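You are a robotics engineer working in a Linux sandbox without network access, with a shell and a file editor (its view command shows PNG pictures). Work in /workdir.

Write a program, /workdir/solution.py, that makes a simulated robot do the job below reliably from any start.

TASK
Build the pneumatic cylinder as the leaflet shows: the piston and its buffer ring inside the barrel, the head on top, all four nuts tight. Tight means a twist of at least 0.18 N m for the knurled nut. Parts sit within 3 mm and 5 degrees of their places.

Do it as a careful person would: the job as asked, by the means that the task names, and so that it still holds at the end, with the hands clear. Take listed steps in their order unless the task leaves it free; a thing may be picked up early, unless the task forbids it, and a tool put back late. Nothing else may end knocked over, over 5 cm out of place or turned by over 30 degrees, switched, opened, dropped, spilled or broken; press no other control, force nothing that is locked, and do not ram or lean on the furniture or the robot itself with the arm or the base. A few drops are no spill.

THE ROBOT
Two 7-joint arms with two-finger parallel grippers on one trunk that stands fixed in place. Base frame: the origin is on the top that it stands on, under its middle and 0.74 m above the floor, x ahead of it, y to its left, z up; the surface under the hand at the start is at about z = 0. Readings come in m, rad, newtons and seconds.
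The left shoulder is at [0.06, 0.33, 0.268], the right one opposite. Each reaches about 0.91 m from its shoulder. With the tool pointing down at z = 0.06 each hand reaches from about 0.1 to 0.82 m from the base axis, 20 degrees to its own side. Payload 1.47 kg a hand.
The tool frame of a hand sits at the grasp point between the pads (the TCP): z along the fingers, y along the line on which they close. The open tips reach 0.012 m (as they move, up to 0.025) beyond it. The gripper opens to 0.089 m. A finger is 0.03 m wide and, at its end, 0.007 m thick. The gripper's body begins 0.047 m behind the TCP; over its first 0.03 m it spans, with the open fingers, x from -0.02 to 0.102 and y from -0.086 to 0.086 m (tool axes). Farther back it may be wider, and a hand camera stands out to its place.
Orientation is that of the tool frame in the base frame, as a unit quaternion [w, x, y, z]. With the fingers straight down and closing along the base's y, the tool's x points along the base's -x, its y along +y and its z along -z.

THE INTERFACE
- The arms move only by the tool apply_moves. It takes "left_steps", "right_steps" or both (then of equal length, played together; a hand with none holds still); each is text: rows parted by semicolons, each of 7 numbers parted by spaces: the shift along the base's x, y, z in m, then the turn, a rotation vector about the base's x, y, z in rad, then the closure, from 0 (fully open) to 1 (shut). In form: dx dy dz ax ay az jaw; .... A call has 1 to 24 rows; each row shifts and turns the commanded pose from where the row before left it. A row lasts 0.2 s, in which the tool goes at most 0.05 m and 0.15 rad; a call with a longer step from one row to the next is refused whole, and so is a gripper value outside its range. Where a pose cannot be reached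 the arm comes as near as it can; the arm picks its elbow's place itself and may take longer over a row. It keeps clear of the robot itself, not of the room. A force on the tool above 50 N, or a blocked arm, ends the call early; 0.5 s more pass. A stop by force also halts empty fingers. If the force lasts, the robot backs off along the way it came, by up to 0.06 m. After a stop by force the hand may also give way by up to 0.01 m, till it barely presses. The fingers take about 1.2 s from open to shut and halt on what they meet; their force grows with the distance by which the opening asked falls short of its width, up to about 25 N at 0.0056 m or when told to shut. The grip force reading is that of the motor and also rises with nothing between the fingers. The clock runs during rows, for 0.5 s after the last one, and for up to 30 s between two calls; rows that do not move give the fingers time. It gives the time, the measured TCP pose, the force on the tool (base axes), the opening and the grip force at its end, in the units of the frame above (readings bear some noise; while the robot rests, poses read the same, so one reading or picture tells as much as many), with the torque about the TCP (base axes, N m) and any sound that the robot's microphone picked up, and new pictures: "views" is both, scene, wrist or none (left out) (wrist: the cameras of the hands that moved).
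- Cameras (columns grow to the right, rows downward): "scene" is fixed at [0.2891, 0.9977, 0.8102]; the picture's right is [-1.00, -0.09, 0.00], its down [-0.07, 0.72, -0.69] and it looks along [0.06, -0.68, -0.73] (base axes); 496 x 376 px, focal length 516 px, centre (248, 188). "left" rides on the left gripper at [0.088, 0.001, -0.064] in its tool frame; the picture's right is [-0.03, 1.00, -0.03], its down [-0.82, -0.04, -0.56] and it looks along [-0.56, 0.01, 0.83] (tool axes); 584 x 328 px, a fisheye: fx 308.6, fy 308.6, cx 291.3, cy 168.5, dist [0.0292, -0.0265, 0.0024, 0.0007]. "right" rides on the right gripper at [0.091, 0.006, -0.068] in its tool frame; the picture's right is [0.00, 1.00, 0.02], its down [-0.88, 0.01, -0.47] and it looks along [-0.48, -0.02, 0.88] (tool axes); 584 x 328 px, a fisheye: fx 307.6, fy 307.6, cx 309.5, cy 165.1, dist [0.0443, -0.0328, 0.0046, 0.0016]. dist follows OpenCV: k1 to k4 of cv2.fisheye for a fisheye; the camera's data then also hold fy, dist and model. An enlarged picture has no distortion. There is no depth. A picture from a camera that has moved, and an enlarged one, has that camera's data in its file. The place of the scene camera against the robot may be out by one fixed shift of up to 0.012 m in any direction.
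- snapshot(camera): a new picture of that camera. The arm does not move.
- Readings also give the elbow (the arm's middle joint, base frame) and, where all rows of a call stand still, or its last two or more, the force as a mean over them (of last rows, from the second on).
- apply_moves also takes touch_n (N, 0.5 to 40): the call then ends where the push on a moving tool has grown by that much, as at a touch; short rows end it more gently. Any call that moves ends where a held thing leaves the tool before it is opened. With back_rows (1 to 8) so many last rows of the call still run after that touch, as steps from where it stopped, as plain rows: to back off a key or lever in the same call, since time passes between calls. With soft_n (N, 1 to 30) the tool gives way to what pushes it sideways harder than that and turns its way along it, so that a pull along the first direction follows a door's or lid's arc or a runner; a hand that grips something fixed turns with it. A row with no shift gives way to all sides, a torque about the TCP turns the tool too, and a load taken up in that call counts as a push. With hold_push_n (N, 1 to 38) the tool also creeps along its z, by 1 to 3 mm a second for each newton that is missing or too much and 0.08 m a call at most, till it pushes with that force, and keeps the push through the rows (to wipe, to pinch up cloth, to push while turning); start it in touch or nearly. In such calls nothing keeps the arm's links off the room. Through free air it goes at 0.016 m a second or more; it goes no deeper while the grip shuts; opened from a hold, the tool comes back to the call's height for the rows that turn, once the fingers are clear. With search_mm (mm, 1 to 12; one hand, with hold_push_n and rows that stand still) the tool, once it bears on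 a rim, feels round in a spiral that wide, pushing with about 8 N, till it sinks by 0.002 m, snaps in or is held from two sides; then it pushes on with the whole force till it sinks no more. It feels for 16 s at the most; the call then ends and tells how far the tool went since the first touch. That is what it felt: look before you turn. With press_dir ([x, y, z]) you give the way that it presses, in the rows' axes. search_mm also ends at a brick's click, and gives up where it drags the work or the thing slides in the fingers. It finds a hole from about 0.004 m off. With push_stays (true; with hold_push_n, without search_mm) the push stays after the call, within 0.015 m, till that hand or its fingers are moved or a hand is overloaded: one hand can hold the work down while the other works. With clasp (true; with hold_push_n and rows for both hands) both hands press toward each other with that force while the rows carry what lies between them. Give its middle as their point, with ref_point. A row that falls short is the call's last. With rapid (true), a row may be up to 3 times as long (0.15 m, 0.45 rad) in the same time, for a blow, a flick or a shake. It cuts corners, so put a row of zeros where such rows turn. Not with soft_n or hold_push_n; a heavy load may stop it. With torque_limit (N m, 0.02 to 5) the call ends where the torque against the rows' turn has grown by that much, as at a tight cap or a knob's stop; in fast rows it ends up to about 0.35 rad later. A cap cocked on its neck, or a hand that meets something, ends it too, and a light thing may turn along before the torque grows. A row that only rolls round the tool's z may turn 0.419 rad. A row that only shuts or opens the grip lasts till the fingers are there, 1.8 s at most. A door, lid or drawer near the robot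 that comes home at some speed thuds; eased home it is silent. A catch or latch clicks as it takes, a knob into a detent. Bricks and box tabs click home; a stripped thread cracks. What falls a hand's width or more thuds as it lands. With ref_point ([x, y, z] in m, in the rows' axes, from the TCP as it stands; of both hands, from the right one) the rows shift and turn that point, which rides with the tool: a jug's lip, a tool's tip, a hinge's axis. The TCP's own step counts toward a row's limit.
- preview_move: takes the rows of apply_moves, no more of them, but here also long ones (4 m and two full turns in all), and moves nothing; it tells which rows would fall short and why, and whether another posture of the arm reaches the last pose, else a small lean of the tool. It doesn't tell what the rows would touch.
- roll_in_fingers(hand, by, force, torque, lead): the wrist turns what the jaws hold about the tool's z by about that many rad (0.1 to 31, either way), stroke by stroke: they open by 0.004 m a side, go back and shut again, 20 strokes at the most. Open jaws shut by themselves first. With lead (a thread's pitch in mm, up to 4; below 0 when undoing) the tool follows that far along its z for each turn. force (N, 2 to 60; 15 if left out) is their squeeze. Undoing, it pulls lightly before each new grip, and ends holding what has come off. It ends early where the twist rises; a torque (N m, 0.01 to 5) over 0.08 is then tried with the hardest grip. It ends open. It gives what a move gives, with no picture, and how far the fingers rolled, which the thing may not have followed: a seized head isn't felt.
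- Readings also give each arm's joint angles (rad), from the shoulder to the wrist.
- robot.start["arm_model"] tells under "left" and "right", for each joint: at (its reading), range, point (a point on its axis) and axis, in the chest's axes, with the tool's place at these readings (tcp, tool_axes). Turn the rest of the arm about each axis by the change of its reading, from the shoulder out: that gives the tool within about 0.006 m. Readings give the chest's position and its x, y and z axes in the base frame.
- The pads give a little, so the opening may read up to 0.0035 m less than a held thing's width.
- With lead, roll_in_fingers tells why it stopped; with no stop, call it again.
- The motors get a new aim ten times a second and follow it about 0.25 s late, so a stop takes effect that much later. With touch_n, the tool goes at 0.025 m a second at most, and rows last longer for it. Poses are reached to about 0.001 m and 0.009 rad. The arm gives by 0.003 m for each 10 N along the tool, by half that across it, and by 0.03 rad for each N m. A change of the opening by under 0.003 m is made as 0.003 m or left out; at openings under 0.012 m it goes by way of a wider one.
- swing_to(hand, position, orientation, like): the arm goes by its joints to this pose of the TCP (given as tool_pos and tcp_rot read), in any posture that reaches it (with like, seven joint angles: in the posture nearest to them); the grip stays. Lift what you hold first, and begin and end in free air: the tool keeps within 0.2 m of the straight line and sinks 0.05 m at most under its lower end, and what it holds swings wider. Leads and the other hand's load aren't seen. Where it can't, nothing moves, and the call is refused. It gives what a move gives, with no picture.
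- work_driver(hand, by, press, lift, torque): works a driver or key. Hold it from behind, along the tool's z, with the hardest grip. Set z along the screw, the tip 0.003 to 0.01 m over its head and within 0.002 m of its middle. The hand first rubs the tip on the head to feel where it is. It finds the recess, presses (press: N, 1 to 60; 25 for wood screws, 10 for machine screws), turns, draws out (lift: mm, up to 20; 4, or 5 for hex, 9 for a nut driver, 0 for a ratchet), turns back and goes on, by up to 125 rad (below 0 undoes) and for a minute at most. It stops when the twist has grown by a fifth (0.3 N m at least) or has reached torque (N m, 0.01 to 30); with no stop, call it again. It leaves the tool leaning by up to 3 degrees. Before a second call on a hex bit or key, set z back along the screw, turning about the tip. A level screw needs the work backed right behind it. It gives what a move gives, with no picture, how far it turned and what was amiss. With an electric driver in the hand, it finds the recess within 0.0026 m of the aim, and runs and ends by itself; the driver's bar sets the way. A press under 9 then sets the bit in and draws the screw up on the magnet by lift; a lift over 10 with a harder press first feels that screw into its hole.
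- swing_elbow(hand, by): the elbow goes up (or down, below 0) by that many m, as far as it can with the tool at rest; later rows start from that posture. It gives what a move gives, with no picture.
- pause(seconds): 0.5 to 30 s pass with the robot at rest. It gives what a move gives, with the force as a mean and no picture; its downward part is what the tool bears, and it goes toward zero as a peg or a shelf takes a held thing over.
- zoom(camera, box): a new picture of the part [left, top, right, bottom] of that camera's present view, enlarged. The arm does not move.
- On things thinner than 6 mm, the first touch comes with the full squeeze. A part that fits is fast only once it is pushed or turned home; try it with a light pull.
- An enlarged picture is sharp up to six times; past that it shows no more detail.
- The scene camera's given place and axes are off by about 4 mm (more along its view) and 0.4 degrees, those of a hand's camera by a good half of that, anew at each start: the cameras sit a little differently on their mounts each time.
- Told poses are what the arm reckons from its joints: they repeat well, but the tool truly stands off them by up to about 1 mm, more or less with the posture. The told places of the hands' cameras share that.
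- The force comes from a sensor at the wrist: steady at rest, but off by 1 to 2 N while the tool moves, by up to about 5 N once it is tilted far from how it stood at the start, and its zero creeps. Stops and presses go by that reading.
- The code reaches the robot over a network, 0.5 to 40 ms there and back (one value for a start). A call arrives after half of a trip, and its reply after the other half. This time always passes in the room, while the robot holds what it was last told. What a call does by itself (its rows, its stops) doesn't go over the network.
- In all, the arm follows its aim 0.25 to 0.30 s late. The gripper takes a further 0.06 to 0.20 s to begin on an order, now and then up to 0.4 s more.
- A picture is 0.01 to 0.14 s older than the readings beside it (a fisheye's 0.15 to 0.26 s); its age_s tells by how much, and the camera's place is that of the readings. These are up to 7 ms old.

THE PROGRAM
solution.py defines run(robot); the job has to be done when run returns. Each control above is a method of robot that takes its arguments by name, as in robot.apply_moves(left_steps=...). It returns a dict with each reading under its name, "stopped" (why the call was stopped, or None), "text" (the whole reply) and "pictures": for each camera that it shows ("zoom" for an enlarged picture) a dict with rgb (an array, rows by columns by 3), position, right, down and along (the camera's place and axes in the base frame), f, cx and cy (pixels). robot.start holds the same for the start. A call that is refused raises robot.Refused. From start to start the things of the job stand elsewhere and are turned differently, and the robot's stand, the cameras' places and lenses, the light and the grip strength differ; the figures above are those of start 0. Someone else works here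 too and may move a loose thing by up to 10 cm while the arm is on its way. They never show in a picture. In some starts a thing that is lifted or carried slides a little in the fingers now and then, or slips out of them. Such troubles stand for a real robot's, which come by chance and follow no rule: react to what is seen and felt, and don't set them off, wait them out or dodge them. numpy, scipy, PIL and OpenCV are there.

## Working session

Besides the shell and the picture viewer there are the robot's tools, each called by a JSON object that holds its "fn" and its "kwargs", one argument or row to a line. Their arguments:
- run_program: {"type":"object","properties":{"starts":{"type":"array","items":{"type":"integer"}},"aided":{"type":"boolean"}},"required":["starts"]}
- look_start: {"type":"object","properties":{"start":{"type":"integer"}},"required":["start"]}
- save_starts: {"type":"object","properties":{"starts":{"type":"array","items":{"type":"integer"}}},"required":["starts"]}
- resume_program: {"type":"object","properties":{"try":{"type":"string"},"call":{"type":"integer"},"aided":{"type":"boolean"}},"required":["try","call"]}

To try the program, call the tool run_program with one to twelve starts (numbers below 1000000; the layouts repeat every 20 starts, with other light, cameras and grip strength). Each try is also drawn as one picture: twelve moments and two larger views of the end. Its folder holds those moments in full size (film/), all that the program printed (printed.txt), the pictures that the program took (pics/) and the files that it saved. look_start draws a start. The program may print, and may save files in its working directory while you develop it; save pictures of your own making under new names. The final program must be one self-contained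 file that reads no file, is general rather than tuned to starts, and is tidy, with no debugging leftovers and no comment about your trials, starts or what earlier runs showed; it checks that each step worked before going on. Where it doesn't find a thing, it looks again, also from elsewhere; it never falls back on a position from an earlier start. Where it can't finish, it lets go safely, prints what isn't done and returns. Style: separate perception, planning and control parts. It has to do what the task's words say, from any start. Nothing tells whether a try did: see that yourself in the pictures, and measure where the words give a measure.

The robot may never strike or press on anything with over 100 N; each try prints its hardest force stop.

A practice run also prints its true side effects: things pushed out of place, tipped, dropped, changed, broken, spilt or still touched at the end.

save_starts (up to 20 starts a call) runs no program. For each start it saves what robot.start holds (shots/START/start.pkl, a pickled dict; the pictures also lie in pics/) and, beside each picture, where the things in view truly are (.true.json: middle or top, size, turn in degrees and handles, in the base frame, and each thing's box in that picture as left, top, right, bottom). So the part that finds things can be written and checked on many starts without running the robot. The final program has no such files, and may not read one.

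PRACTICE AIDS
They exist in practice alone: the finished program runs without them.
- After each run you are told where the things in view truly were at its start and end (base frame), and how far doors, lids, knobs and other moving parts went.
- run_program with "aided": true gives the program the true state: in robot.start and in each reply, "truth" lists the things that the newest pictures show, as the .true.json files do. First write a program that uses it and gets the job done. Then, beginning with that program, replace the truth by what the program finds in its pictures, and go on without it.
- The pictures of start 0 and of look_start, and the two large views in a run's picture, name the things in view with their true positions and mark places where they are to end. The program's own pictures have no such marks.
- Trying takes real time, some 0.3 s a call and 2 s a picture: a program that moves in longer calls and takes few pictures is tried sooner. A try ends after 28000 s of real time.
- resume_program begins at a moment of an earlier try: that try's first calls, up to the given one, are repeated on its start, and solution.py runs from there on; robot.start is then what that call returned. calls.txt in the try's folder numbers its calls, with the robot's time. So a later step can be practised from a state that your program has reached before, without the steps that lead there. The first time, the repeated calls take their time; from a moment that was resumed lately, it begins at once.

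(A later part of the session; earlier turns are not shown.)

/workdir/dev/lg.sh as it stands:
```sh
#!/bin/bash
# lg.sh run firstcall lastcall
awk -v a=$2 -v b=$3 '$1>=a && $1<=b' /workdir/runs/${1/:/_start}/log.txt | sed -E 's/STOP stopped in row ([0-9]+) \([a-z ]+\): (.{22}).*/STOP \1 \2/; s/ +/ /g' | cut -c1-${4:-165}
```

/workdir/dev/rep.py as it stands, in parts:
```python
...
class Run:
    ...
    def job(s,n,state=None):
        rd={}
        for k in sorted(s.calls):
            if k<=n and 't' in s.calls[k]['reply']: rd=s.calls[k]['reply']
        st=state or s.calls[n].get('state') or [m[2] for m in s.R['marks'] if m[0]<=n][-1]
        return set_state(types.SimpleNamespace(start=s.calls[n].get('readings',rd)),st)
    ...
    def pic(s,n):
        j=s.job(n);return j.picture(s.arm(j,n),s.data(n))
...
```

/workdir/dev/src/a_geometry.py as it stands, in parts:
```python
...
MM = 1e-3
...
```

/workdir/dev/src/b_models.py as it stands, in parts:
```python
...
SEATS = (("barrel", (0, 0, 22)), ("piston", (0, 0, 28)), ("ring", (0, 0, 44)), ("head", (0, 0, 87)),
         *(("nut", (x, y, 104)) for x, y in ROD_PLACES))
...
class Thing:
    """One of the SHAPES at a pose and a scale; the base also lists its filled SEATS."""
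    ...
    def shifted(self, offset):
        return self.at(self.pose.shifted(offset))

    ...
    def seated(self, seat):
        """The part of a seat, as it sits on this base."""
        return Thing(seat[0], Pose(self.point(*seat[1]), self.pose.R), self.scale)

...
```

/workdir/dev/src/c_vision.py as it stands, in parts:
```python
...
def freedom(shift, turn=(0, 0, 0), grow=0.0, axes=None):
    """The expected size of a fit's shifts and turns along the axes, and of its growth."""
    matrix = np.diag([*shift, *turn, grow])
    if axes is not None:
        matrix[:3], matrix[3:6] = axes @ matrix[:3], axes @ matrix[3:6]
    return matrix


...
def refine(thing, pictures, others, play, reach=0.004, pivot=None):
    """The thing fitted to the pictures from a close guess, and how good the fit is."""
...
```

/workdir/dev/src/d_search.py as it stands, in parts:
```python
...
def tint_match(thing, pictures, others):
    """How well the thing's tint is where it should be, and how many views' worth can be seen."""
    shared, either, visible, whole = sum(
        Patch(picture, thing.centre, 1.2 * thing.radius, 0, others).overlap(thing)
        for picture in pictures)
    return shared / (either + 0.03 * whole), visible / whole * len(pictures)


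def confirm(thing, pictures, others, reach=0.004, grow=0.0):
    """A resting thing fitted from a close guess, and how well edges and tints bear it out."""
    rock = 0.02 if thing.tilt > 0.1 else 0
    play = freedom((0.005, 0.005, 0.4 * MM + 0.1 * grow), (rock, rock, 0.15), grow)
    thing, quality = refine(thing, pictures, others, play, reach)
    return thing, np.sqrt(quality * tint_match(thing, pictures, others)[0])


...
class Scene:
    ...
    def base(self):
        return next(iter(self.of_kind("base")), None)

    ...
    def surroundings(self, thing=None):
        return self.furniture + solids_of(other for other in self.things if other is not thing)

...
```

View /workdir/runs/023_start12/film.png

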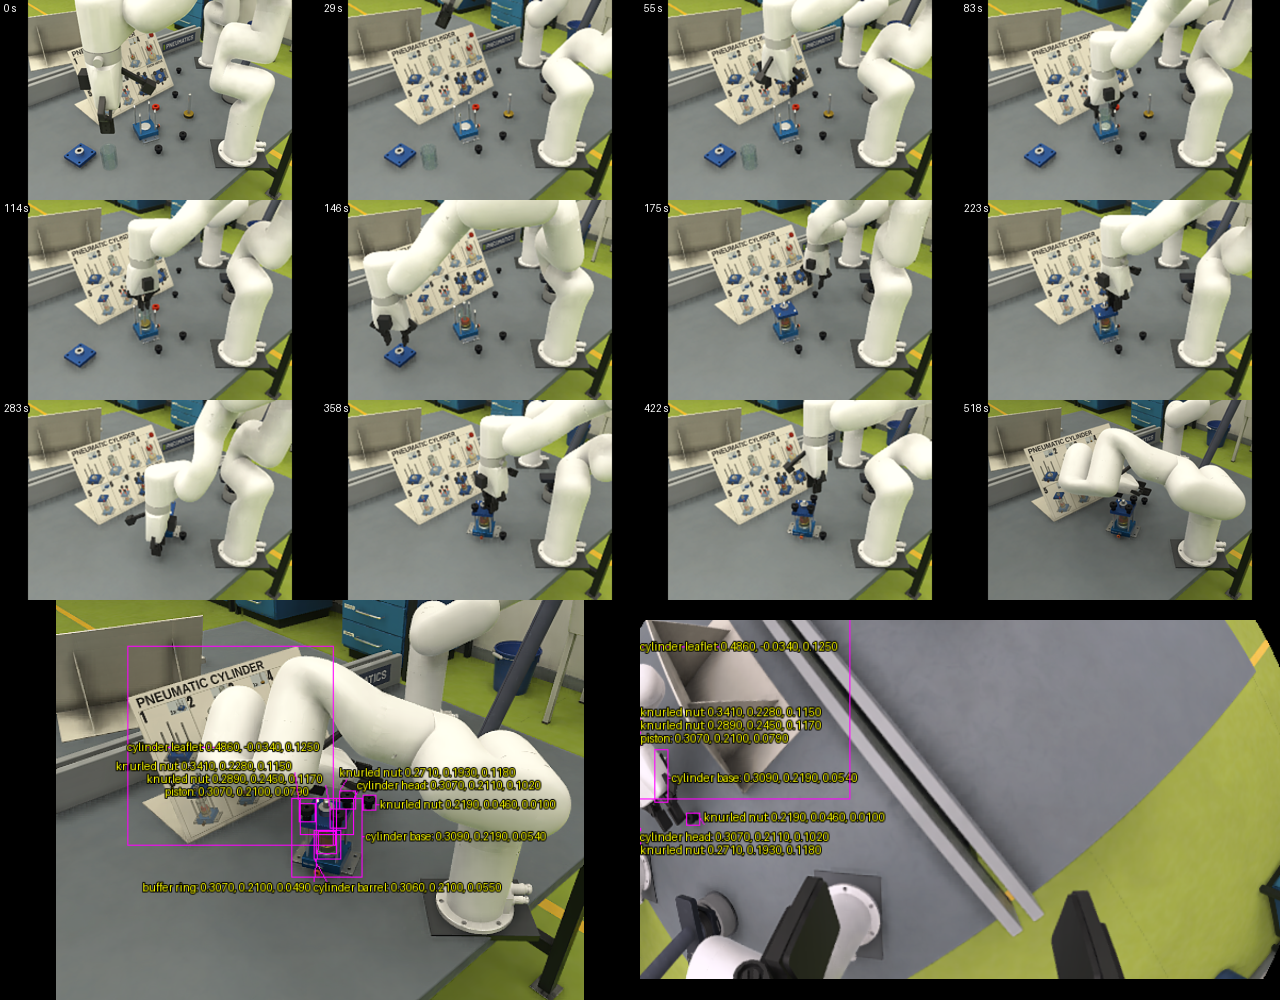

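```bash
cd /workdir/dev; export OMP_NUM_THREADS=1; python -c "
from rep import *
r=Run('023:12')
last=None
for n,c in r.calls.items():
    if c['name']=='apply_moves' and 'left_steps' in c['kw']:
        q=np.array(c['reply']['left_joint angles'])
        if last is None or abs(q-last)[:6].max()>.3 or n>272: print(n,np.round(q,2),np.round(c['reply']['left_tool_pos'],2),np.round(c['reply']['left_elbow'],2), (c['reply']['stopped'] or '')[:100]);last=q
import pickle
s=pickle.load(open('/workdir/shots/0/start.pkl','rb'))
print([j['range'] for j in s['arm_model']['left']['joints']] if 'joints' in s['arm_model']['left'] else s['arm_model']['left'])
print([j['range'] for j in s['arm_model']['right']['joints']])
"; cd ..; dev/lg.sh 023:12 272 279 300; dev/lg.sh 023:12 379 420 300| grep -v PREVIEW
```

```text
2 [-0.6  -0.62  0.05  2.13  0.    1.36  0.09] [0.36 0.51 0.42] [-0.04  0.26  0.54] 
14 [-0.26 -0.78  0.42  2.26  0.26  1.13  0.06] [0.42 0.22 0.42] [-0.1   0.27  0.51] 
20 [-0.19 -0.81  0.48  2.07  0.32  1.65  0.24] [0.3  0.15 0.42] [-0.11  0.27  0.5 ] 
26 [ 0.19 -0.48  0.19  2.58  0.09  1.03 -1.78] [0.36 0.21 0.2 ] [-0.03  0.34  0.55] 
29 [-0.13 -0.42  0.44  2.5   0.2   1.03 -0.36] [0.39 0.21 0.2 ] [-0.01  0.3   0.56] 
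32 [-0.47 -0.56  0.68  2.54  0.38  1.09  1.  ] [0.38 0.24 0.2 ] [-0.03  0.25  0.54] 
36 [-0.27 -0.07  0.14  2.35  0.01  0.86 -1.71] [0.48 0.38 0.15] [0.09 0.33 0.56] 
47 [-0.1  -0.5   0.4   2.56  0.21  1.06 -1.  ] [0.37 0.22 0.2 ] [-0.03  0.3   0.55] 
51 [-0.11 -0.25  0.47  2.72  0.18  0.65 -0.94] [0.37 0.22 0.09] [0.04 0.3  0.56] stopped in row 24 (left hand): the force on the tool changed by as much as was asked; the commanded 
53 [-0.08 -0.5   0.37  2.56  0.19  1.06 -0.98] [0.37 0.22 0.2 ] [-0.03  0.3   0.55] 
57 [ 0.57 -0.78  0.37  2.86  0.3   1.05 -1.93] [0.21 0.13 0.16] [-0.09  0.41  0.51] 
66 [-0.08 -0.53  0.35  2.48  0.19  1.16 -0.99] [0.37 0.22 0.23] [-0.04  0.3   0.55] 
71 [-0.09 -0.35  0.43  2.68  0.21  0.79 -0.98] [0.37 0.22 0.13] [0.01 0.3  0.56] 
73 [-0.07 -0.52  0.35  2.5   0.19  1.13 -0.99] [0.37 0.22 0.22] [-0.04  0.3   0.55] 
77 [ 0.12 -0.01  0.61  2.59  0.01  0.56 -1.1 ] [0.34 0.08 0.07] [0.1  0.29 0.56] 
85 [-0.09 -0.46  0.39  2.58  0.2   1.   -0.99] [0.37 0.22 0.18] [-0.02  0.3   0.55] 
97 [-0.24  0.36  0.21  2.03 -0.1   0.76 -1.6 ] [0.58 0.35 0.08] [0.21 0.36 0.52] 
105 [-0.04 -0.48  0.34  2.56  0.19  1.04 -2.02] [0.37 0.22 0.2 ] [-0.03  0.31  0.55] 
116 [ 0.04 -0.01  1.    2.54  0.    0.61 -1.06] [ 0.26 -0.    0.08] [0.08 0.28 0.56] 
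121 [ 0.11  0.19  0.89  2.55 -0.34  0.5  -0.81] [ 0.26 -0.    0.04] [0.14 0.28 0.55] 
125 [-0.28 -0.57  0.79  2.59  0.47  1.02  0.89] [0.34 0.15 0.17] [-0.05  0.26  0.54] 
132 [ 0.24 -0.53  0.09  2.78  0.04  0.89 -1.71] [0.34 0.24 0.15] [-0.04  0.35  0.55] 
137 [-0.4  -0.74  0.66  2.67  0.48  1.14  0.86] [0.34 0.24 0.18] [-0.08  0.24  0.51] 
143 [ 0.25 -0.52  0.07  2.78  0.05  0.88 -2.11] [0.34 0.24 0.14] [-0.04  0.35  0.55] 
156 [-0.3  -0.47  0.38  2.95  0.28  0.65 -0.46] [0.32 0.33 0.08] [-0.02  0.28  0.55] 
165 [-0.39 -0.61  0.76  2.55  0.46  1.1   0.47] [0.36 0.19 0.19] [-0.05  0.24  0.53] 
186 [-0.46 -1.08  0.68  2.78  0.6   1.38  1.17] [0.28 0.25 0.19] [-0.14  0.19  0.44] 
191 [ 0.32 -0.78  0.04  2.92  0.03  1.   -1.84] [0.28 0.25 0.15] [-0.1   0.38  0.51] 
196 [-0.36 -1.02  0.64  2.8   0.54  1.31  0.53] [0.28 0.25 0.19] [-0.14  0.22  0.46] 
203 [ 0.26 -0.79  0.1   2.93  0.09  1.   -2.14] [0.28 0.25 0.14] [-0.11  0.37  0.51] 
209 [-0.31 -0.97  0.69  2.89  0.6   1.16  0.24] [0.28 0.25 0.14] [-0.14  0.23  0.47] stopped in row 17 (left hand): the torque grew by the amount asked; the commanded pose is now the me
219 [-0.19  0.13  1.26  2.04 -0.14  1.07 -0.36] [ 0.31 -0.08  0.21] [0.12 0.29 0.56] 
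220 [ 0.47  0.82  1.    1.74 -0.79  1.04 -0.6 ] [ 0.23 -0.22  0.08] [0.25 0.19 0.45] 
229 [-0.09 -0.7   0.94  2.61  0.63  1.09  0.71] [0.26 0.08 0.16] [-0.1   0.27  0.51] 
230 [-0.29 -1.04  0.72  2.74  0.63  1.36  1.37] [0.27 0.19 0.19] [-0.15  0.23  0.45] 
235 [ 0.49 -0.71  0.09  2.88  0.08  0.97 -1.85] [0.27 0.19 0.15] [-0.08  0.4   0.52] 
240 [-0.16 -0.96  0.66  2.76  0.55  1.27  0.54] [0.27 0.19 0.19] [-0.15  0.26  0.47] 
248 [ 0.45 -0.71  0.13  2.89  0.11  0.96 -2.16] [0.27 0.19 0.14] [-0.08  0.39  0.52] 
252 [-0.04 -0.85  0.64  2.86  0.52  1.09 -0.07] [0.27 0.19 0.15] [-0.13  0.29  0.49] stopped in row 18 (left hand): the torque grew by the amount asked; the commanded pose is now the me
257 [ 0.35 -0.03  1.12  2.92 -0.8   1.28  2.92] [0.23 0.25 0.08] [0.06 0.28 0.56] 
264 [ 1.59  0.22 -0.15  2.86 -0.88  1.14  3.06] [0.23 0.25 0.03] [0.07 0.22 0.54] 
269 [ 0.97 -1.01 -0.3   3.15 -2.06  0.44  1.99] [0.3  0.1  0.21] [-0.05  0.52  0.47] 
270 [ 3.03 -1.24 -2.3   1.71 -3.08 -1.19  0.92] [0.23 0.05 0.06] [0.35 0.32 0.33] 
273 [ 3.05 -1.28 -2.35  1.69 -3.08 -1.17  0.87] [0.23 0.05 0.03] [0.35 0.32 0.32] 
274 [ 3.01 -1.17 -2.3   1.76 -3.03 -1.19  0.91] [0.23 0.05 0.08] [0.35 0.33 0.35] 
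276 [ 3.01 -1.17 -2.3   1.76 -3.03 -1.19  0.91] [0.23 0.05 0.08] [0.35 0.33 0.35] 
{'at': [-1.00444, -0.38572, 0.43075, 2.11604, 0.16092, 1.38125, 2.50821], 'range': [[-3.05433, 3.05433], [-2.02458, 2.05949], [-3.05433, 3.05433], [-0.05236, 3.15905], [-3.05433, 3.05433], [-1.65806, 3.10669], [-3.05433, 3.05433]], 'point': [[0.06, 0.33, 0.0], [0.06, 0.33, 0.0], [0.0008, 0.237, 0.2715], [0.0431, 0.2625, 0.2895], [0.3333, 0.4599, 0.3002], [0.3333, 0.4599, 0.3002], [0.3947, 0.5048, 0.2032]], 'axis': [[0.0, 0.0, -1.0], [-0.8439, 0.5366, 0.0], [0.2019, 0.3175, -0.9265], [-0.5592, 0.814, 0.1571], [-0.7922, -0.5806, 0.1881], [-0.5912, 0.8066, -0.0003], [-0.0004, 0.0, 1.0]], 'slides': [False, False, False, False, False, False, False], 'tcp': [0.3947, 0.5048, 0.0534], 'tool_axes': [[-1.0, 0.0009, -0.0004], [0.0009, 1.0, 0.0], [0.0004, 0.0, -1.0]]}
272 494 mv l 7 d 0.0 0.0 -7.2 touch_n=6 -> 230.5 50.2 32.8 h-2.785 p1.136 j7 0.87 F 0.4 -0.7 -0.9 T -0.08 g 26.2 REACH NOTE the left forearm leant on something, up to 5 N
273 496 mv l 1 d 0.0 0.0 0.0 -> 230.5 50.2 32.8 h-2.785 p1.136 j7 0.87 F 0.4 -1.0 -0.5 T -0.11 g 33.3 
274 497 mv l 3 d 0.0 0.0 44.9 -> 230.1 50.4 77.8 h-2.786 p1.132 j7 0.91 F 0.5 -1.1 -0.6 T -0.14 g 33.3 
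275 497 confirm nut[218.8 45.6 -2.3 y155.9 t0.0] moved -0.0 -0.0 -0.1 score 0.77
275 497 > fit 7
276 498 mv l 1 d 0.0 0.0 0.0 -> 230.1 50.3 77.7 h-2.786 p1.132 j7 0.91 F 0.4 -0.9 -0.8 T -0.11 g 44.1 
277 498 PREVIEW left hand would fall short: row 2, 3, 4, 5, 6, 7 (row 2: joint 1, 5 at its end (1 is at the shoulder); short by 0.001 m and 0.401 rad; another posture of the arm reaches the last pose)
278 498 PREVIEW left hand would fall short: row 2, 3, 4, 5, 6, 7 (row 2: joint 1, 5 at its end (1 is at the shoulder); short by 0.001 m and 0.401 rad; another posture of the arm reaches the last pose)
279 498 PREVIEW left hand would fall short: row 2, 3, 4, 5, 6, 7 (row 2: joint 1, 5 at its end (1 is at the shoulder); short by 0.001 m and 0.401 rad; another posture of the arm reaches the last pose)
380 498 END cpu 54 real 788Traceback (most recent call last):
  File "<string>", line 12, in <module>
    print([j['range'] for j in s['arm_model']['right']['joints']])
                               ~~~~~~~~~~~~~~~~~~~~~~~^^^^^^^^^^
KeyError: 'joints'
```

```bash
cd /workdir; dev/lg.sh 023:2 114 119 150; dev/lg.sh 023:2 125 130 150; echo; dev/lg.sh 023:13 112 116 150;  dev/lg.sh 023:13 122 126 150; echo; dev/lg.sh 023:8 88 94 150; dev/lg.sh 023:8 100 105 150; echo; dev/lg.sh 023:1 120 130 150
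```

```text
114 175 mv l 20 d -68.0 -191.5 138.2 -> 431.3 150.2 172.9 h-0.319 p-0.008 j7 0.19 F -0.2 0.3 0.3 T 0.0 g 28.8 
114 175 approach the base: left cost 0.02 pitch -0.00
115 175 locate_held ring slid [-0.6 0.1 -0.6] turn [-0. -0.2 -0. ] q 0.76
116 175 confirm base[430.1 151.1 -9.6 y-108.3 t0.0] moved -0.5 0.6 -0.5 score 0.73
117 176 mv l 1 d 0.0 0.0 -8.4 -> 431.3 150.1 164.6 h-0.319 p-0.001 j7 0.19 F -0.3 0.0 0.1 T 0.0 g 28.8 
118 176 mv l 1 d 0.0 0.7 0.0 -> 431.2 151.3 165.5 h-0.319 p-0.001 j7 0.19 F -0.3 0.0 0.1 T 0.0 g 28.8 
119 178 mv l 15 d 0.0 0.0 -55.1 touch_n=4 -> 431.7 150.7 149.1 h-0.319 p-0.001 j7 0.18 F -0.8 0.2 1.4 T -0.01 g 28.8 STOP 6 the force on the tool 
119 178 MISHAP the ring did not go down onto its seat
119 178 > recover
125 181 locate_held ring slid [ 0. 0. -0.] turn [ 0. -0.2 -0. ] q 0.76
126 181 confirm base[430.1 151.1 -9.5 y-108.3 t0.0] moved 0.3 -0.1 0.3 score 0.73
127 182 mv l 1 d 0.0 0.0 -7.0 -> 431.4 151.1 164.9 h-0.319 p0.001 j7 0.19 F -0.3 0.2 0.3 T 0.0 g 28.8 
128 186 mv l 15 d 0.0 0.0 -54.5 touch_n=4 -> 431.3 151.0 110.0 h-0.319 p0.001 j7 0.14 F -0.8 0.0 -0.1 T 0.0 g 28.8 
129 187 mv l 1 d 0.0 0.0 0.0 -> 431.4 150.9 110.0 h-0.319 p0.001 j7 0.14 F -0.3 0.4 0.2 T 0.0 g 35.8 
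130 189 mv l 4 d 0.0 0.0 62.3 -> 431.2 150.9 172.6 h-0.319 p0.001 j7 0.19 F -0.3 0.3 0.1 T 0.0 g 35.8 

112 169 mv r 18 d -104.1 -145.8 147.0 -> 266.5 -149.7 188.7 h-0.630 p-0.005 j7 0.82 F -0.5 -0.3 -0.2 T 0.0 g 32.0 
112 169 approach the base: right cost 0.04 pitch -0.00
113 169 locate_held ring slid [-0.1 -0.1 0.5] turn [-0. -0.2 0. ] q 0.79
114 169 confirm base[264.6 -149.9 -2.3 y53.5 t0.0] moved 0.1 0.0 -0.4 score 0.70
115 170 mv r 1 d -1.0 -1.2 -8.3 -> 265.6 -151.0 180.0 h-0.639 p-0.005 j7 0.83 F -0.6 -0.4 0.1 T 0.01 g 32.0 
116 172 mv r 15 d 0.0 0.0 -55.8 touch_n=4 -> 264.7 -150.8 163.7 h-0.639 p-0.005 j7 0.82 F 0.2 0.0 0.0 T 0.01 g 32.0 STOP 6 the force on the tool 
116 172 MISHAP the ring did not go down onto its seat
116 172 > recover
122 175 locate_held ring slid [-0.8 0. 0.3] turn [-0. 0.3 -0. ] q 0.79
123 175 confirm base[264.4 -149.7 -2.3 y53.5 t0.0] moved -0.2 0.0 0.0 score 0.74
124 176 mv r 1 d 1.1 -0.9 -8.0 -> 266.4 -151.4 179.6 h-0.637 p-0.011 j7 0.82 F -0.4 -0.3 0.5 T 0.01 g 32.0 
125 179 mv r 15 d 0.0 0.0 -55.2 touch_n=4 -> 266.4 -150.8 125.0 h-0.637 p-0.011 j7 0.81 F -0.3 0.7 0.4 T 0.01 g 32.0 
126 180 mv r 1 d 0.0 0.0 0.0 -> 266.3 -151.0 124.7 h-0.637 p-0.011 j7 0.81 F -0.4 -0.3 0.3 T 0.0 g 38.8 

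89 152 mv r 21 d 35.1 192.8 112.8 -> 339.6 -73.6 218.1 h0.002 p0.008 j7 0.68 F 0.0 0.1 -1.9 T 0.0 g 11.6 
89 152 approach the base: right cost 0.13 pitch 0.00
90 152 locate_held piston slid [-0.3 -0.1 -0.2] turn [ 0. 0.1 -0. ] q 0.77
91 152 confirm base[339.2 -74.4 -6.4 y90.0 t0.0] moved -0.1 0.2 0.1 score 0.83
92 153 mv r 1 d 0.0 0.0 -7.8 -> 339.5 -74.1 210.6 h0.002 p0.002 j7 0.68 F 0.3 0.1 -2.0 T 0.0 g 11.6 
93 153 mv r 1 d 0.0 -0.8 0.0 -> 339.2 -74.2 210.3 h0.002 p0.002 j7 0.68 F 0.1 0.0 -2.0 T 0.0 g 11.6 
94 156 mv r 24 d 0.0 0.0 -95.7 touch_n=4 -> 339.4 -74.5 173.3 h0.002 p0.002 j7 0.68 F 0.0 0.2 -2.5 T -0.01 g 11.6 STOP 10 the force on the tool 
94 156 MISHAP the piston did not go down onto its seat
94 156 > recover
100 159 locate_held piston slid [-0.1 0.1 0.1] turn [-0. 0. -0.] q 0.65
101 159 confirm base[339.2 -74.4 -6.4 y89.9 t0.0] moved 0.0 -0.0 0.0 score 0.80
102 160 mv r 1 d 0.0 0.0 -8.1 -> 340.3 -74.7 210.5 h0.002 p0.000 j7 0.67 F 0.1 0.1 -2.5 T 0.0 g 11.6 
103 163 mv r 24 d 0.0 0.0 -95.8 touch_n=4 -> 339.7 -74.7 170.2 h0.002 p-0.002 j7 0.68 F 0.0 0.2 -2.4 T 0.0 g 11.6 STOP 10 the force on the tool 
104 168 mv r 23 d 0.0 0.0 -63.5 touch_n=28 -> 342.2 -72.8 117.0 h-0.002 p0.008 j7 0.72 F -3.8 -4.1 18.4 T -0.03 g 11.6 
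105 170 mv r 1 d 0.0 0.0 0.0 -> 342.4 -72.7 117.0 h-0.002 p0.006 j7 0.72 F 0.1 0.2 0.1 T -0.01 g 18.9 

120 177 confirm base[193.1 97.8 -1.2 y125.5 t0.0] moved 0.2 0.1 0.1 score 0.88
120 177 > fit 4
121 180 mv l 1 d 0.0 0.0 0.0 -> 193.0 98.7 198.3 h-2.259 p-0.004 j7 -1.47 F -0.2 -0.1 -0.4 T -0.01 g 44.4 
123 184 mv l 12 d 94.7 91.9 -120.0 -> 287.3 189.9 78.5 h-1.568 p0.001 j7 -1.19 F -0.1 0.0 -0.1 T 0.0 g 44.4 
123 184 approach the nut: left cost 0.23 pitch 0.00
124 184 confirm nut[287.1 187.9 -1.7 y-0.0 t0.0] moved -0.7 -2.7 0.1 score 0.88
127 185 mv l 1 d 0.0 -2.0 0.0 -> 287.4 188.4 78.2 h-1.568 p0.001 j7 -1.19 F -0.2 -0.1 -0.1 T 0.02 g 44.4 
128 188 mv l 12 d 0.0 0.0 -41.8 touch_n=5 -> 287.5 188.6 36.8 h-1.568 p0.001 j7 -1.17 F 0.3 -0.2 0.0 T 0.0 g 44.4 
129 190 mv l 1 d 0.0 0.0 0.0 -> 287.6 188.5 36.8 h-1.568 p0.001 j7 -1.17 F 0.1 0.2 -0.2 T 0.0 g 0.0 
130 191 mv l 1 d 0.0 0.0 0.0 -> 287.6 188.5 36.8 h-1.568 p0.001 j7 -1.17 F 0.2 -0.3 0.1 T 0.0 g 44.9 
130 191 MISHAP the fingers missed the nut
130 191 > recover
```

```bash
cd /workdir; dev/lg.sh 023:12 202 211 135; echo; dev/lg.sh 023:12 246 253 135; echo; grep -h "torque_limit" runs/023_start8/log.txt | sed -E 's/STOP stopped in row ([0-9]+).*/STOP \1/; s/ +/ /g; s/d .*torque_limit=//' | awk 'NR>34' | cut -c1-110
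```

```text
202 333 mv l 1 d 0.0 0.0 0.0 -> 281.4 247.7 145.3 h1.724 p0.000 j7 1.37 F 1.2 -0.2 -0.1 T -0.01 g 25.9 
203 337 mv l 10 d 0.0 0.0 0.0 torque_limit=0.12 -> 281.3 247.9 144.8 h-2.430 p-0.003 j7 -2.14 F -0.4 0.3 0.0 T -0.01 g 25.5 
204 344 mv l 23 d 0.0 0.0 0.0 torque_limit=0.12 -> 281.4 247.9 144.3 h-2.424 p-0.001 j7 -2.14 F -1.1 -0.1 -2.0 T -0.01 g 25.5 
205 351 mv l 22 d 0.0 0.0 0.0 torque_limit=0.12 -> 281.6 247.9 145.2 h-2.431 p-0.000 j7 -2.14 F 0.6 0.4 -0.3 T -0.01 g 25.5 
206 358 mv l 23 d 0.0 0.0 0.0 torque_limit=0.12 -> 281.5 247.6 145.5 h-2.437 p-0.004 j7 -2.15 F -0.9 1.9 0.0 T 0.04 g 25.5 
207 364 mv l 23 d 0.0 0.0 0.0 torque_limit=0.12 -> 281.3 247.8 145.4 h-2.424 p0.002 j7 -2.15 F 0.0 0.7 -0.1 T 0.04 g 25.9 
208 371 mv l 22 d 0.0 0.0 0.0 torque_limit=0.12 -> 281.7 247.9 145.9 h-2.430 p0.002 j7 -2.15 F -1.0 0.3 2.1 T -0.01 g 25.9 
209 377 mv l 23 d 0.0 0.0 0.0 torque_limit=0.12 -> 281.3 247.5 144.7 h0.380 p0.004 j7 0.24 F -0.4 -0.3 -0.2 T -0.05 g 25.9 STOP 17 the 
210 378 mv l 1 d 0.0 0.0 0.0 -> 281.3 247.5 144.6 h0.380 p0.004 j7 0.24 F -0.1 -0.3 -0.4 T 0.01 g 33.3 
211 379 mv l 3 d 0.0 0.0 40.8 -> 281.3 247.7 185.9 h0.380 p0.004 j7 0.24 F 0.1 -0.3 -0.2 T 0.02 g 33.3 
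211 379 > fit 6

246 429 mv l 8 d 0.0 0.0 -22.0 touch_n=4 -> 271.1 192.8 145.8 h1.493 p0.004 j7 1.39 F 0.1 -0.5 0.2 T 0.01 g 30.4 
247 431 mv l 1 d 0.0 0.0 0.0 -> 270.7 192.9 145.6 h1.496 p0.003 j7 1.39 F -1.9 -0.6 0.0 T 0.02 g 25.5 
248 433 mv l 10 d 0.0 0.0 0.0 torque_limit=0.12 -> 270.6 193.1 144.9 h-2.657 p0.001 j7 -2.16 F -0.3 1.7 -0.3 T 0.03 g 25.5 
249 440 mv l 23 d 0.0 0.0 0.0 torque_limit=0.12 -> 271.0 193.4 144.5 h-2.653 p-0.001 j7 -2.16 F 0.9 -0.7 -0.5 T -0.01 g 25.9 
250 446 mv l 22 d 0.0 0.0 0.0 torque_limit=0.12 -> 270.7 193.3 145.9 h-2.651 p-0.004 j7 -2.16 F 0.2 -0.4 -0.2 T 0.06 g 25.9 
251 453 mv l 22 d 0.0 0.0 0.0 torque_limit=0.12 -> 270.9 193.2 146.3 h-2.657 p-0.000 j7 -2.16 F -0.4 0.4 -0.1 T 0.05 g 25.9 
252 459 mv l 23 d 0.0 0.0 0.0 torque_limit=0.12 -> 270.4 192.4 146.9 h-0.218 p0.000 j7 -0.07 F -0.9 -3.1 -0.1 T -0.02 g 25.9 STOP 18 th
253 461 mv l 1 d 0.0 0.0 0.0 -> 270.4 193.5 145.9 h-0.216 p-0.002 j7 -0.07 F 0.0 -0.4 -0.7 T 0.01 g 32.9 

326 626 mv r 23 0.12 -> 366.2 -47.9 134.1 h-1.328 p0.001 j7 2.18 F -1.1 -2.5 -0.1 T 0.02 g 24.3 
327 632 mv r 22 0.12 -> 366.9 -47.4 134.8 h-1.333 p0.001 j7 2.17 F 1.9 1.9 -0.1 T 0.01 g 24.3 
328 638 mv r 23 0.12 -> 366.3 -48.2 134.8 h-1.327 p0.002 j7 2.18 F -2.2 -3.2 2.9 T 0.02 g 24.3 
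329 644 mv r 22 0.12 -> 367.0 -47.3 134.3 h-1.327 p0.003 j7 2.18 F 0.9 1.4 0.0 T 0.02 g 24.3 
330 650 mv r 22 0.12 -> 366.7 -48.2 134.7 h-1.330 p0.003 j7 2.17 F -2.4 -2.3 2.0 T 0.02 g 24.3 
331 658 mv r 23 0.12 -> 366.8 -47.2 134.6 h-1.327 p-0.001 j7 2.16 F -1.2 0.2 1.0 T -0.03 g 24.3 
351 694 mv l 10 0.12 -> 313.9 -44.2 133.6 h-0.526 p0.001 j7 0.17 F -0.3 0.3 1.0 T -0.1 g 24.0 STOP 5
388 739 mv l 10 0.12 -> 364.4 -47.0 134.1 h-0.241 p-0.000 j7 0.40 F 0.1 0.5 0.5 T -0.05 g 24.0 STOP 5
441 825 mv r 10 0.12 -> 311.5 -95.7 134.7 h1.504 p-0.004 j7 -0.11 F 0.2 -0.2 0.7 T -0.07 g 24.0 STOP 5
460 847 mv r 10 0.12 -> 362.7 -98.5 133.7 h1.015 p-0.002 j7 0.26 F 0.4 -0.4 1.6 T -0.05 g 24.0 STOP 6
```

```bash
cd /workdir/dev; cat > seat.py <<'E'
from rep import *
from multiprocessing import Pool
def fitseat(base,seat,pictures,others):
    part = base.seated(seat)
    others = others + Thing("base", base.pose, base.scale, tuple(s for s in base.fitted if s != seat)).solids
    play = freedom((.5*MM, .5*MM, 0.004), (0.03, 0.03, 0.01))
    fits=[refine(part.shifted(rise * Z), pictures, others, play, 0.003) for rise in (0, 0.004, 0.008)]
    seen,q=max(fits,key=lambda f:f[1])
    return '%s dz %.1f tilt %.1f q %.2f(%.2f) tint %.2f vis %.2f'%(seat[0],(seen.centre-part.centre)[2]*1e3,np.degrees(seen.tilt),q,fits[0][1],*tint_match(seen,pictures,others))
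def one(name):
    r=Run(name);out=[];done=0;last=[]
    for n,c in r.calls.items():
        if c['name']=='zoom':
            k=len(c['state']['fitted'])
            if k>done:
                done=k;j=r.job(n);p=r.pic(n);base,s=confirm(j.scene.base,[p],j.scene.surroundings(j.scene.base),.006)
                if k<6: out.append(fitseat(base,base.fitted[-1],[p],j.scene.surroundings(j.scene.base))+' %s:%d'%(name,n))
            if not c['state']['loose']: last.append(n)
    if last:
        j=r.job(last[0]);ps=[r.pic(n) for n in last];base,s=confirm(j.scene.base,ps,[],.008)
        for seat in SEATS: out.append('z'+fitseat(base,seat,ps,[])+' %s:%s'%(name,last[0]))
    return out
if __name__=='__main__':
    for l in sorted(sum(Pool(6).map(one,sys.argv[1:]),[])): print(l)
E
export OMP_NUM_THREADS=1; nproc; python seat.py 023:{1,2,8,11,12,13}; cd ..; for s in 1 2 8 12 13; do grep -B1 -E "mv . (10|9|8) d 0.0 0.0 0.0 torque_limit" runs/023_start$s/log.txt | grep -A1 "STOP.*force on" | grep torque_limit | awk '{for(i=1;i<NF;i++) if($i=="F") printf "%s ",$(i+3)}'; done
```

```text
1
barrel dz 0.5 tilt 0.1 q 0.83(0.83) tint 0.31 vis 0.94 023:8:76
barrel dz 0.8 tilt 0.1 q 0.86(0.86) tint 0.34 vis 1.00 023:11:74
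barrel dz 0.9 tilt 0.2 q 0.85(0.85) tint 0.27 vis 1.00 023:12:54
barrel dz 1.0 tilt 0.2 q 0.86(0.86) tint 0.23 vis 0.95 023:13:74
barrel dz 1.0 tilt 0.3 q 0.87(0.87) tint 0.22 vis 1.00 023:2:79
barrel dz 1.4 tilt 0.1 q 0.84(0.83) tint 0.30 vis 1.00 023:1:56
head dz -0.0 tilt 0.2 q 0.82(0.82) tint 0.92 vis 0.90 023:11:161
head dz -0.0 tilt 0.2 q 0.93(0.93) tint 0.91 vis 0.92 023:12:113
head dz -0.0 tilt 0.3 q 0.94(0.94) tint 0.92 vis 0.96 023:13:147
head dz -0.1 tilt 0.1 q 0.92(0.92) tint 0.91 vis 0.94 023:1:120
head dz -0.3 tilt 0.3 q 0.90(0.90) tint 0.92 vis 0.91 023:2:153
head dz 0.3 tilt 0.2 q 0.92(0.92) tint 0.91 vis 0.93 023:8:148
nut dz 3.8 tilt 0.6 q 0.87(0.87) tint 0.75 vis 1.00 023:13:170
nut dz 3.9 tilt 0.4 q 0.87(0.87) tint 0.82 vis 1.00 023:12:135
nut dz 5.2 tilt 0.4 q 0.75(0.75) tint 0.88 vis 1.00 023:1:155
nut dz 5.3 tilt 0.5 q 0.88(0.88) tint 0.74 vis 1.00 023:8:173
nut dz 5.8 tilt 0.4 q 0.86(0.86) tint 0.85 vis 1.00 023:2:176
nut dz 6.0 tilt 0.3 q 0.83(0.83) tint 0.74 vis 0.87 023:11:181
piston dz -0.1 tilt 0.3 q 0.44(0.44) tint 0.62 vis 1.00 023:1:80
piston dz -0.4 tilt 0.3 q 0.49(0.49) tint 0.66 vis 1.00 023:13:99
piston dz -0.6 tilt 0.6 q 0.58(0.58) tint 0.65 vis 1.00 023:12:74
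piston dz -0.7 tilt 0.5 q 0.53(0.53) tint 0.70 vis 1.00 023:11:99
piston dz -0.8 tilt 0.9 q 0.58(0.58) tint 0.72 vis 1.00 023:8:107
piston dz 0.4 tilt 0.5 q 0.53(0.53) tint 0.56 vis 1.00 023:2:101
ring dz -0.2 tilt 0.6 q 0.70(0.70) tint 0.47 vis 0.71 023:1:100
ring dz -0.5 tilt 0.9 q 0.70(0.70) tint 0.53 vis 0.73 023:8:127
ring dz -0.7 tilt 0.9 q 0.70(0.70) tint 0.62 vis 0.72 023:12:94
ring dz -0.8 tilt 0.5 q 0.63(0.63) tint 0.44 vis 0.73 023:2:131
ring dz -0.8 tilt 0.6 q 0.67(0.67) tint 0.52 vis 0.71 023:13:128
ring dz -1.0 tilt 0.4 q 0.72(0.72) tint 0.64 vis 0.72 023:11:119
zbarrel dz -0.2 tilt 0.2 q 0.82(0.82) tint 0.00 vis 0.10 023:1:439
zbarrel dz 0.6 tilt 0.2 q 0.87(0.87) tint 0.04 vis 0.10 023:8:494
zbarrel dz 0.8 tilt 0.1 q 0.87(0.87) tint 0.10 vis 0.22 023:2:561
zhead dz -0.0 tilt 0.1 q 0.81(0.81) tint 0.82 vis 1.21 023:1:439
zhead dz -0.2 tilt 0.1 q 0.87(0.87) tint 0.87 vis 1.21 023:8:494
zhead dz 0.2 tilt 0.6 q 0.84(0.84) tint 0.88 vis 1.26 023:2:561
znut dz -0.0 tilt 0.3 q 0.84(0.83) tint 0.73 vis 2.00 023:1:439
znut dz -0.0 tilt 1.5 q 0.84(0.84) tint 0.75 vis 2.00 023:8:494
znut dz -0.1 tilt 0.2 q 0.82(0.82) tint 0.71 vis 2.00 023:1:439
znut dz -0.1 tilt 0.3 q 0.79(0.79) tint 0.80 vis 2.00 023:1:439
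znut dz -0.1 tilt 0.7 q 0.82(0.82) tint 0.80 vis 2.00 023:1:439
znut dz -0.3 tilt 0.3 q 0.82(0.82) tint 0.75 vis 2.00 023:2:561
znut dz -0.4 tilt 0.5 q 0.86(0.86) tint 0.78 vis 2.00 023:2:561
znut dz -0.4 tilt 0.6 q 0.84(0.84) tint 0.76 vis 2.00 023:8:494
znut dz -0.4 tilt 0.6 q 0.90(0.90) tint 0.75 vis 2.00 023:8:494
znut dz -0.4 tilt 0.9 q 0.70(0.70) tint 0.76 vis 2.00 023:2:561
znut dz -0.6 tilt 0.2 q 0.87(0.86) tint 0.74 vis 2.00 023:8:494
znut dz -0.6 tilt 0.4 q 0.87(0.87) tint 0.81 vis 2.00 023:2:561
zpiston dz 0.2 tilt 0.3 q 0.77(0.76) tint 0.00 vis 0.03 023:8:494
zpiston dz 0.3 tilt 0.6 q 0.46(0.46) tint 0.07 vis 0.23 023:2:561
zpiston dz 0.4 tilt 0.2 q 0.71(0.71) tint 0.00 vis 0.00 023:1:439
zring dz 0.0 tilt 0.0 q 0.00(0.00) tint 0.00 vis 0.00 023:1:439
zring dz 0.0 tilt 0.0 q 0.00(0.00) tint 0.00 vis 0.00 023:2:561
zring dz 0.0 tilt 0.0 q 0.00(0.00) tint 0.00 vis 0.00 023:8:494
-3.2 -3.4 -6.6 -3.2 -2.3 -2.7 -1.7 -2.9 -3.9 -2.8 -2.5 -1.4 -1.9 0.1 -1.3 -3.2 -2.0 -2.1 -3.0 
```

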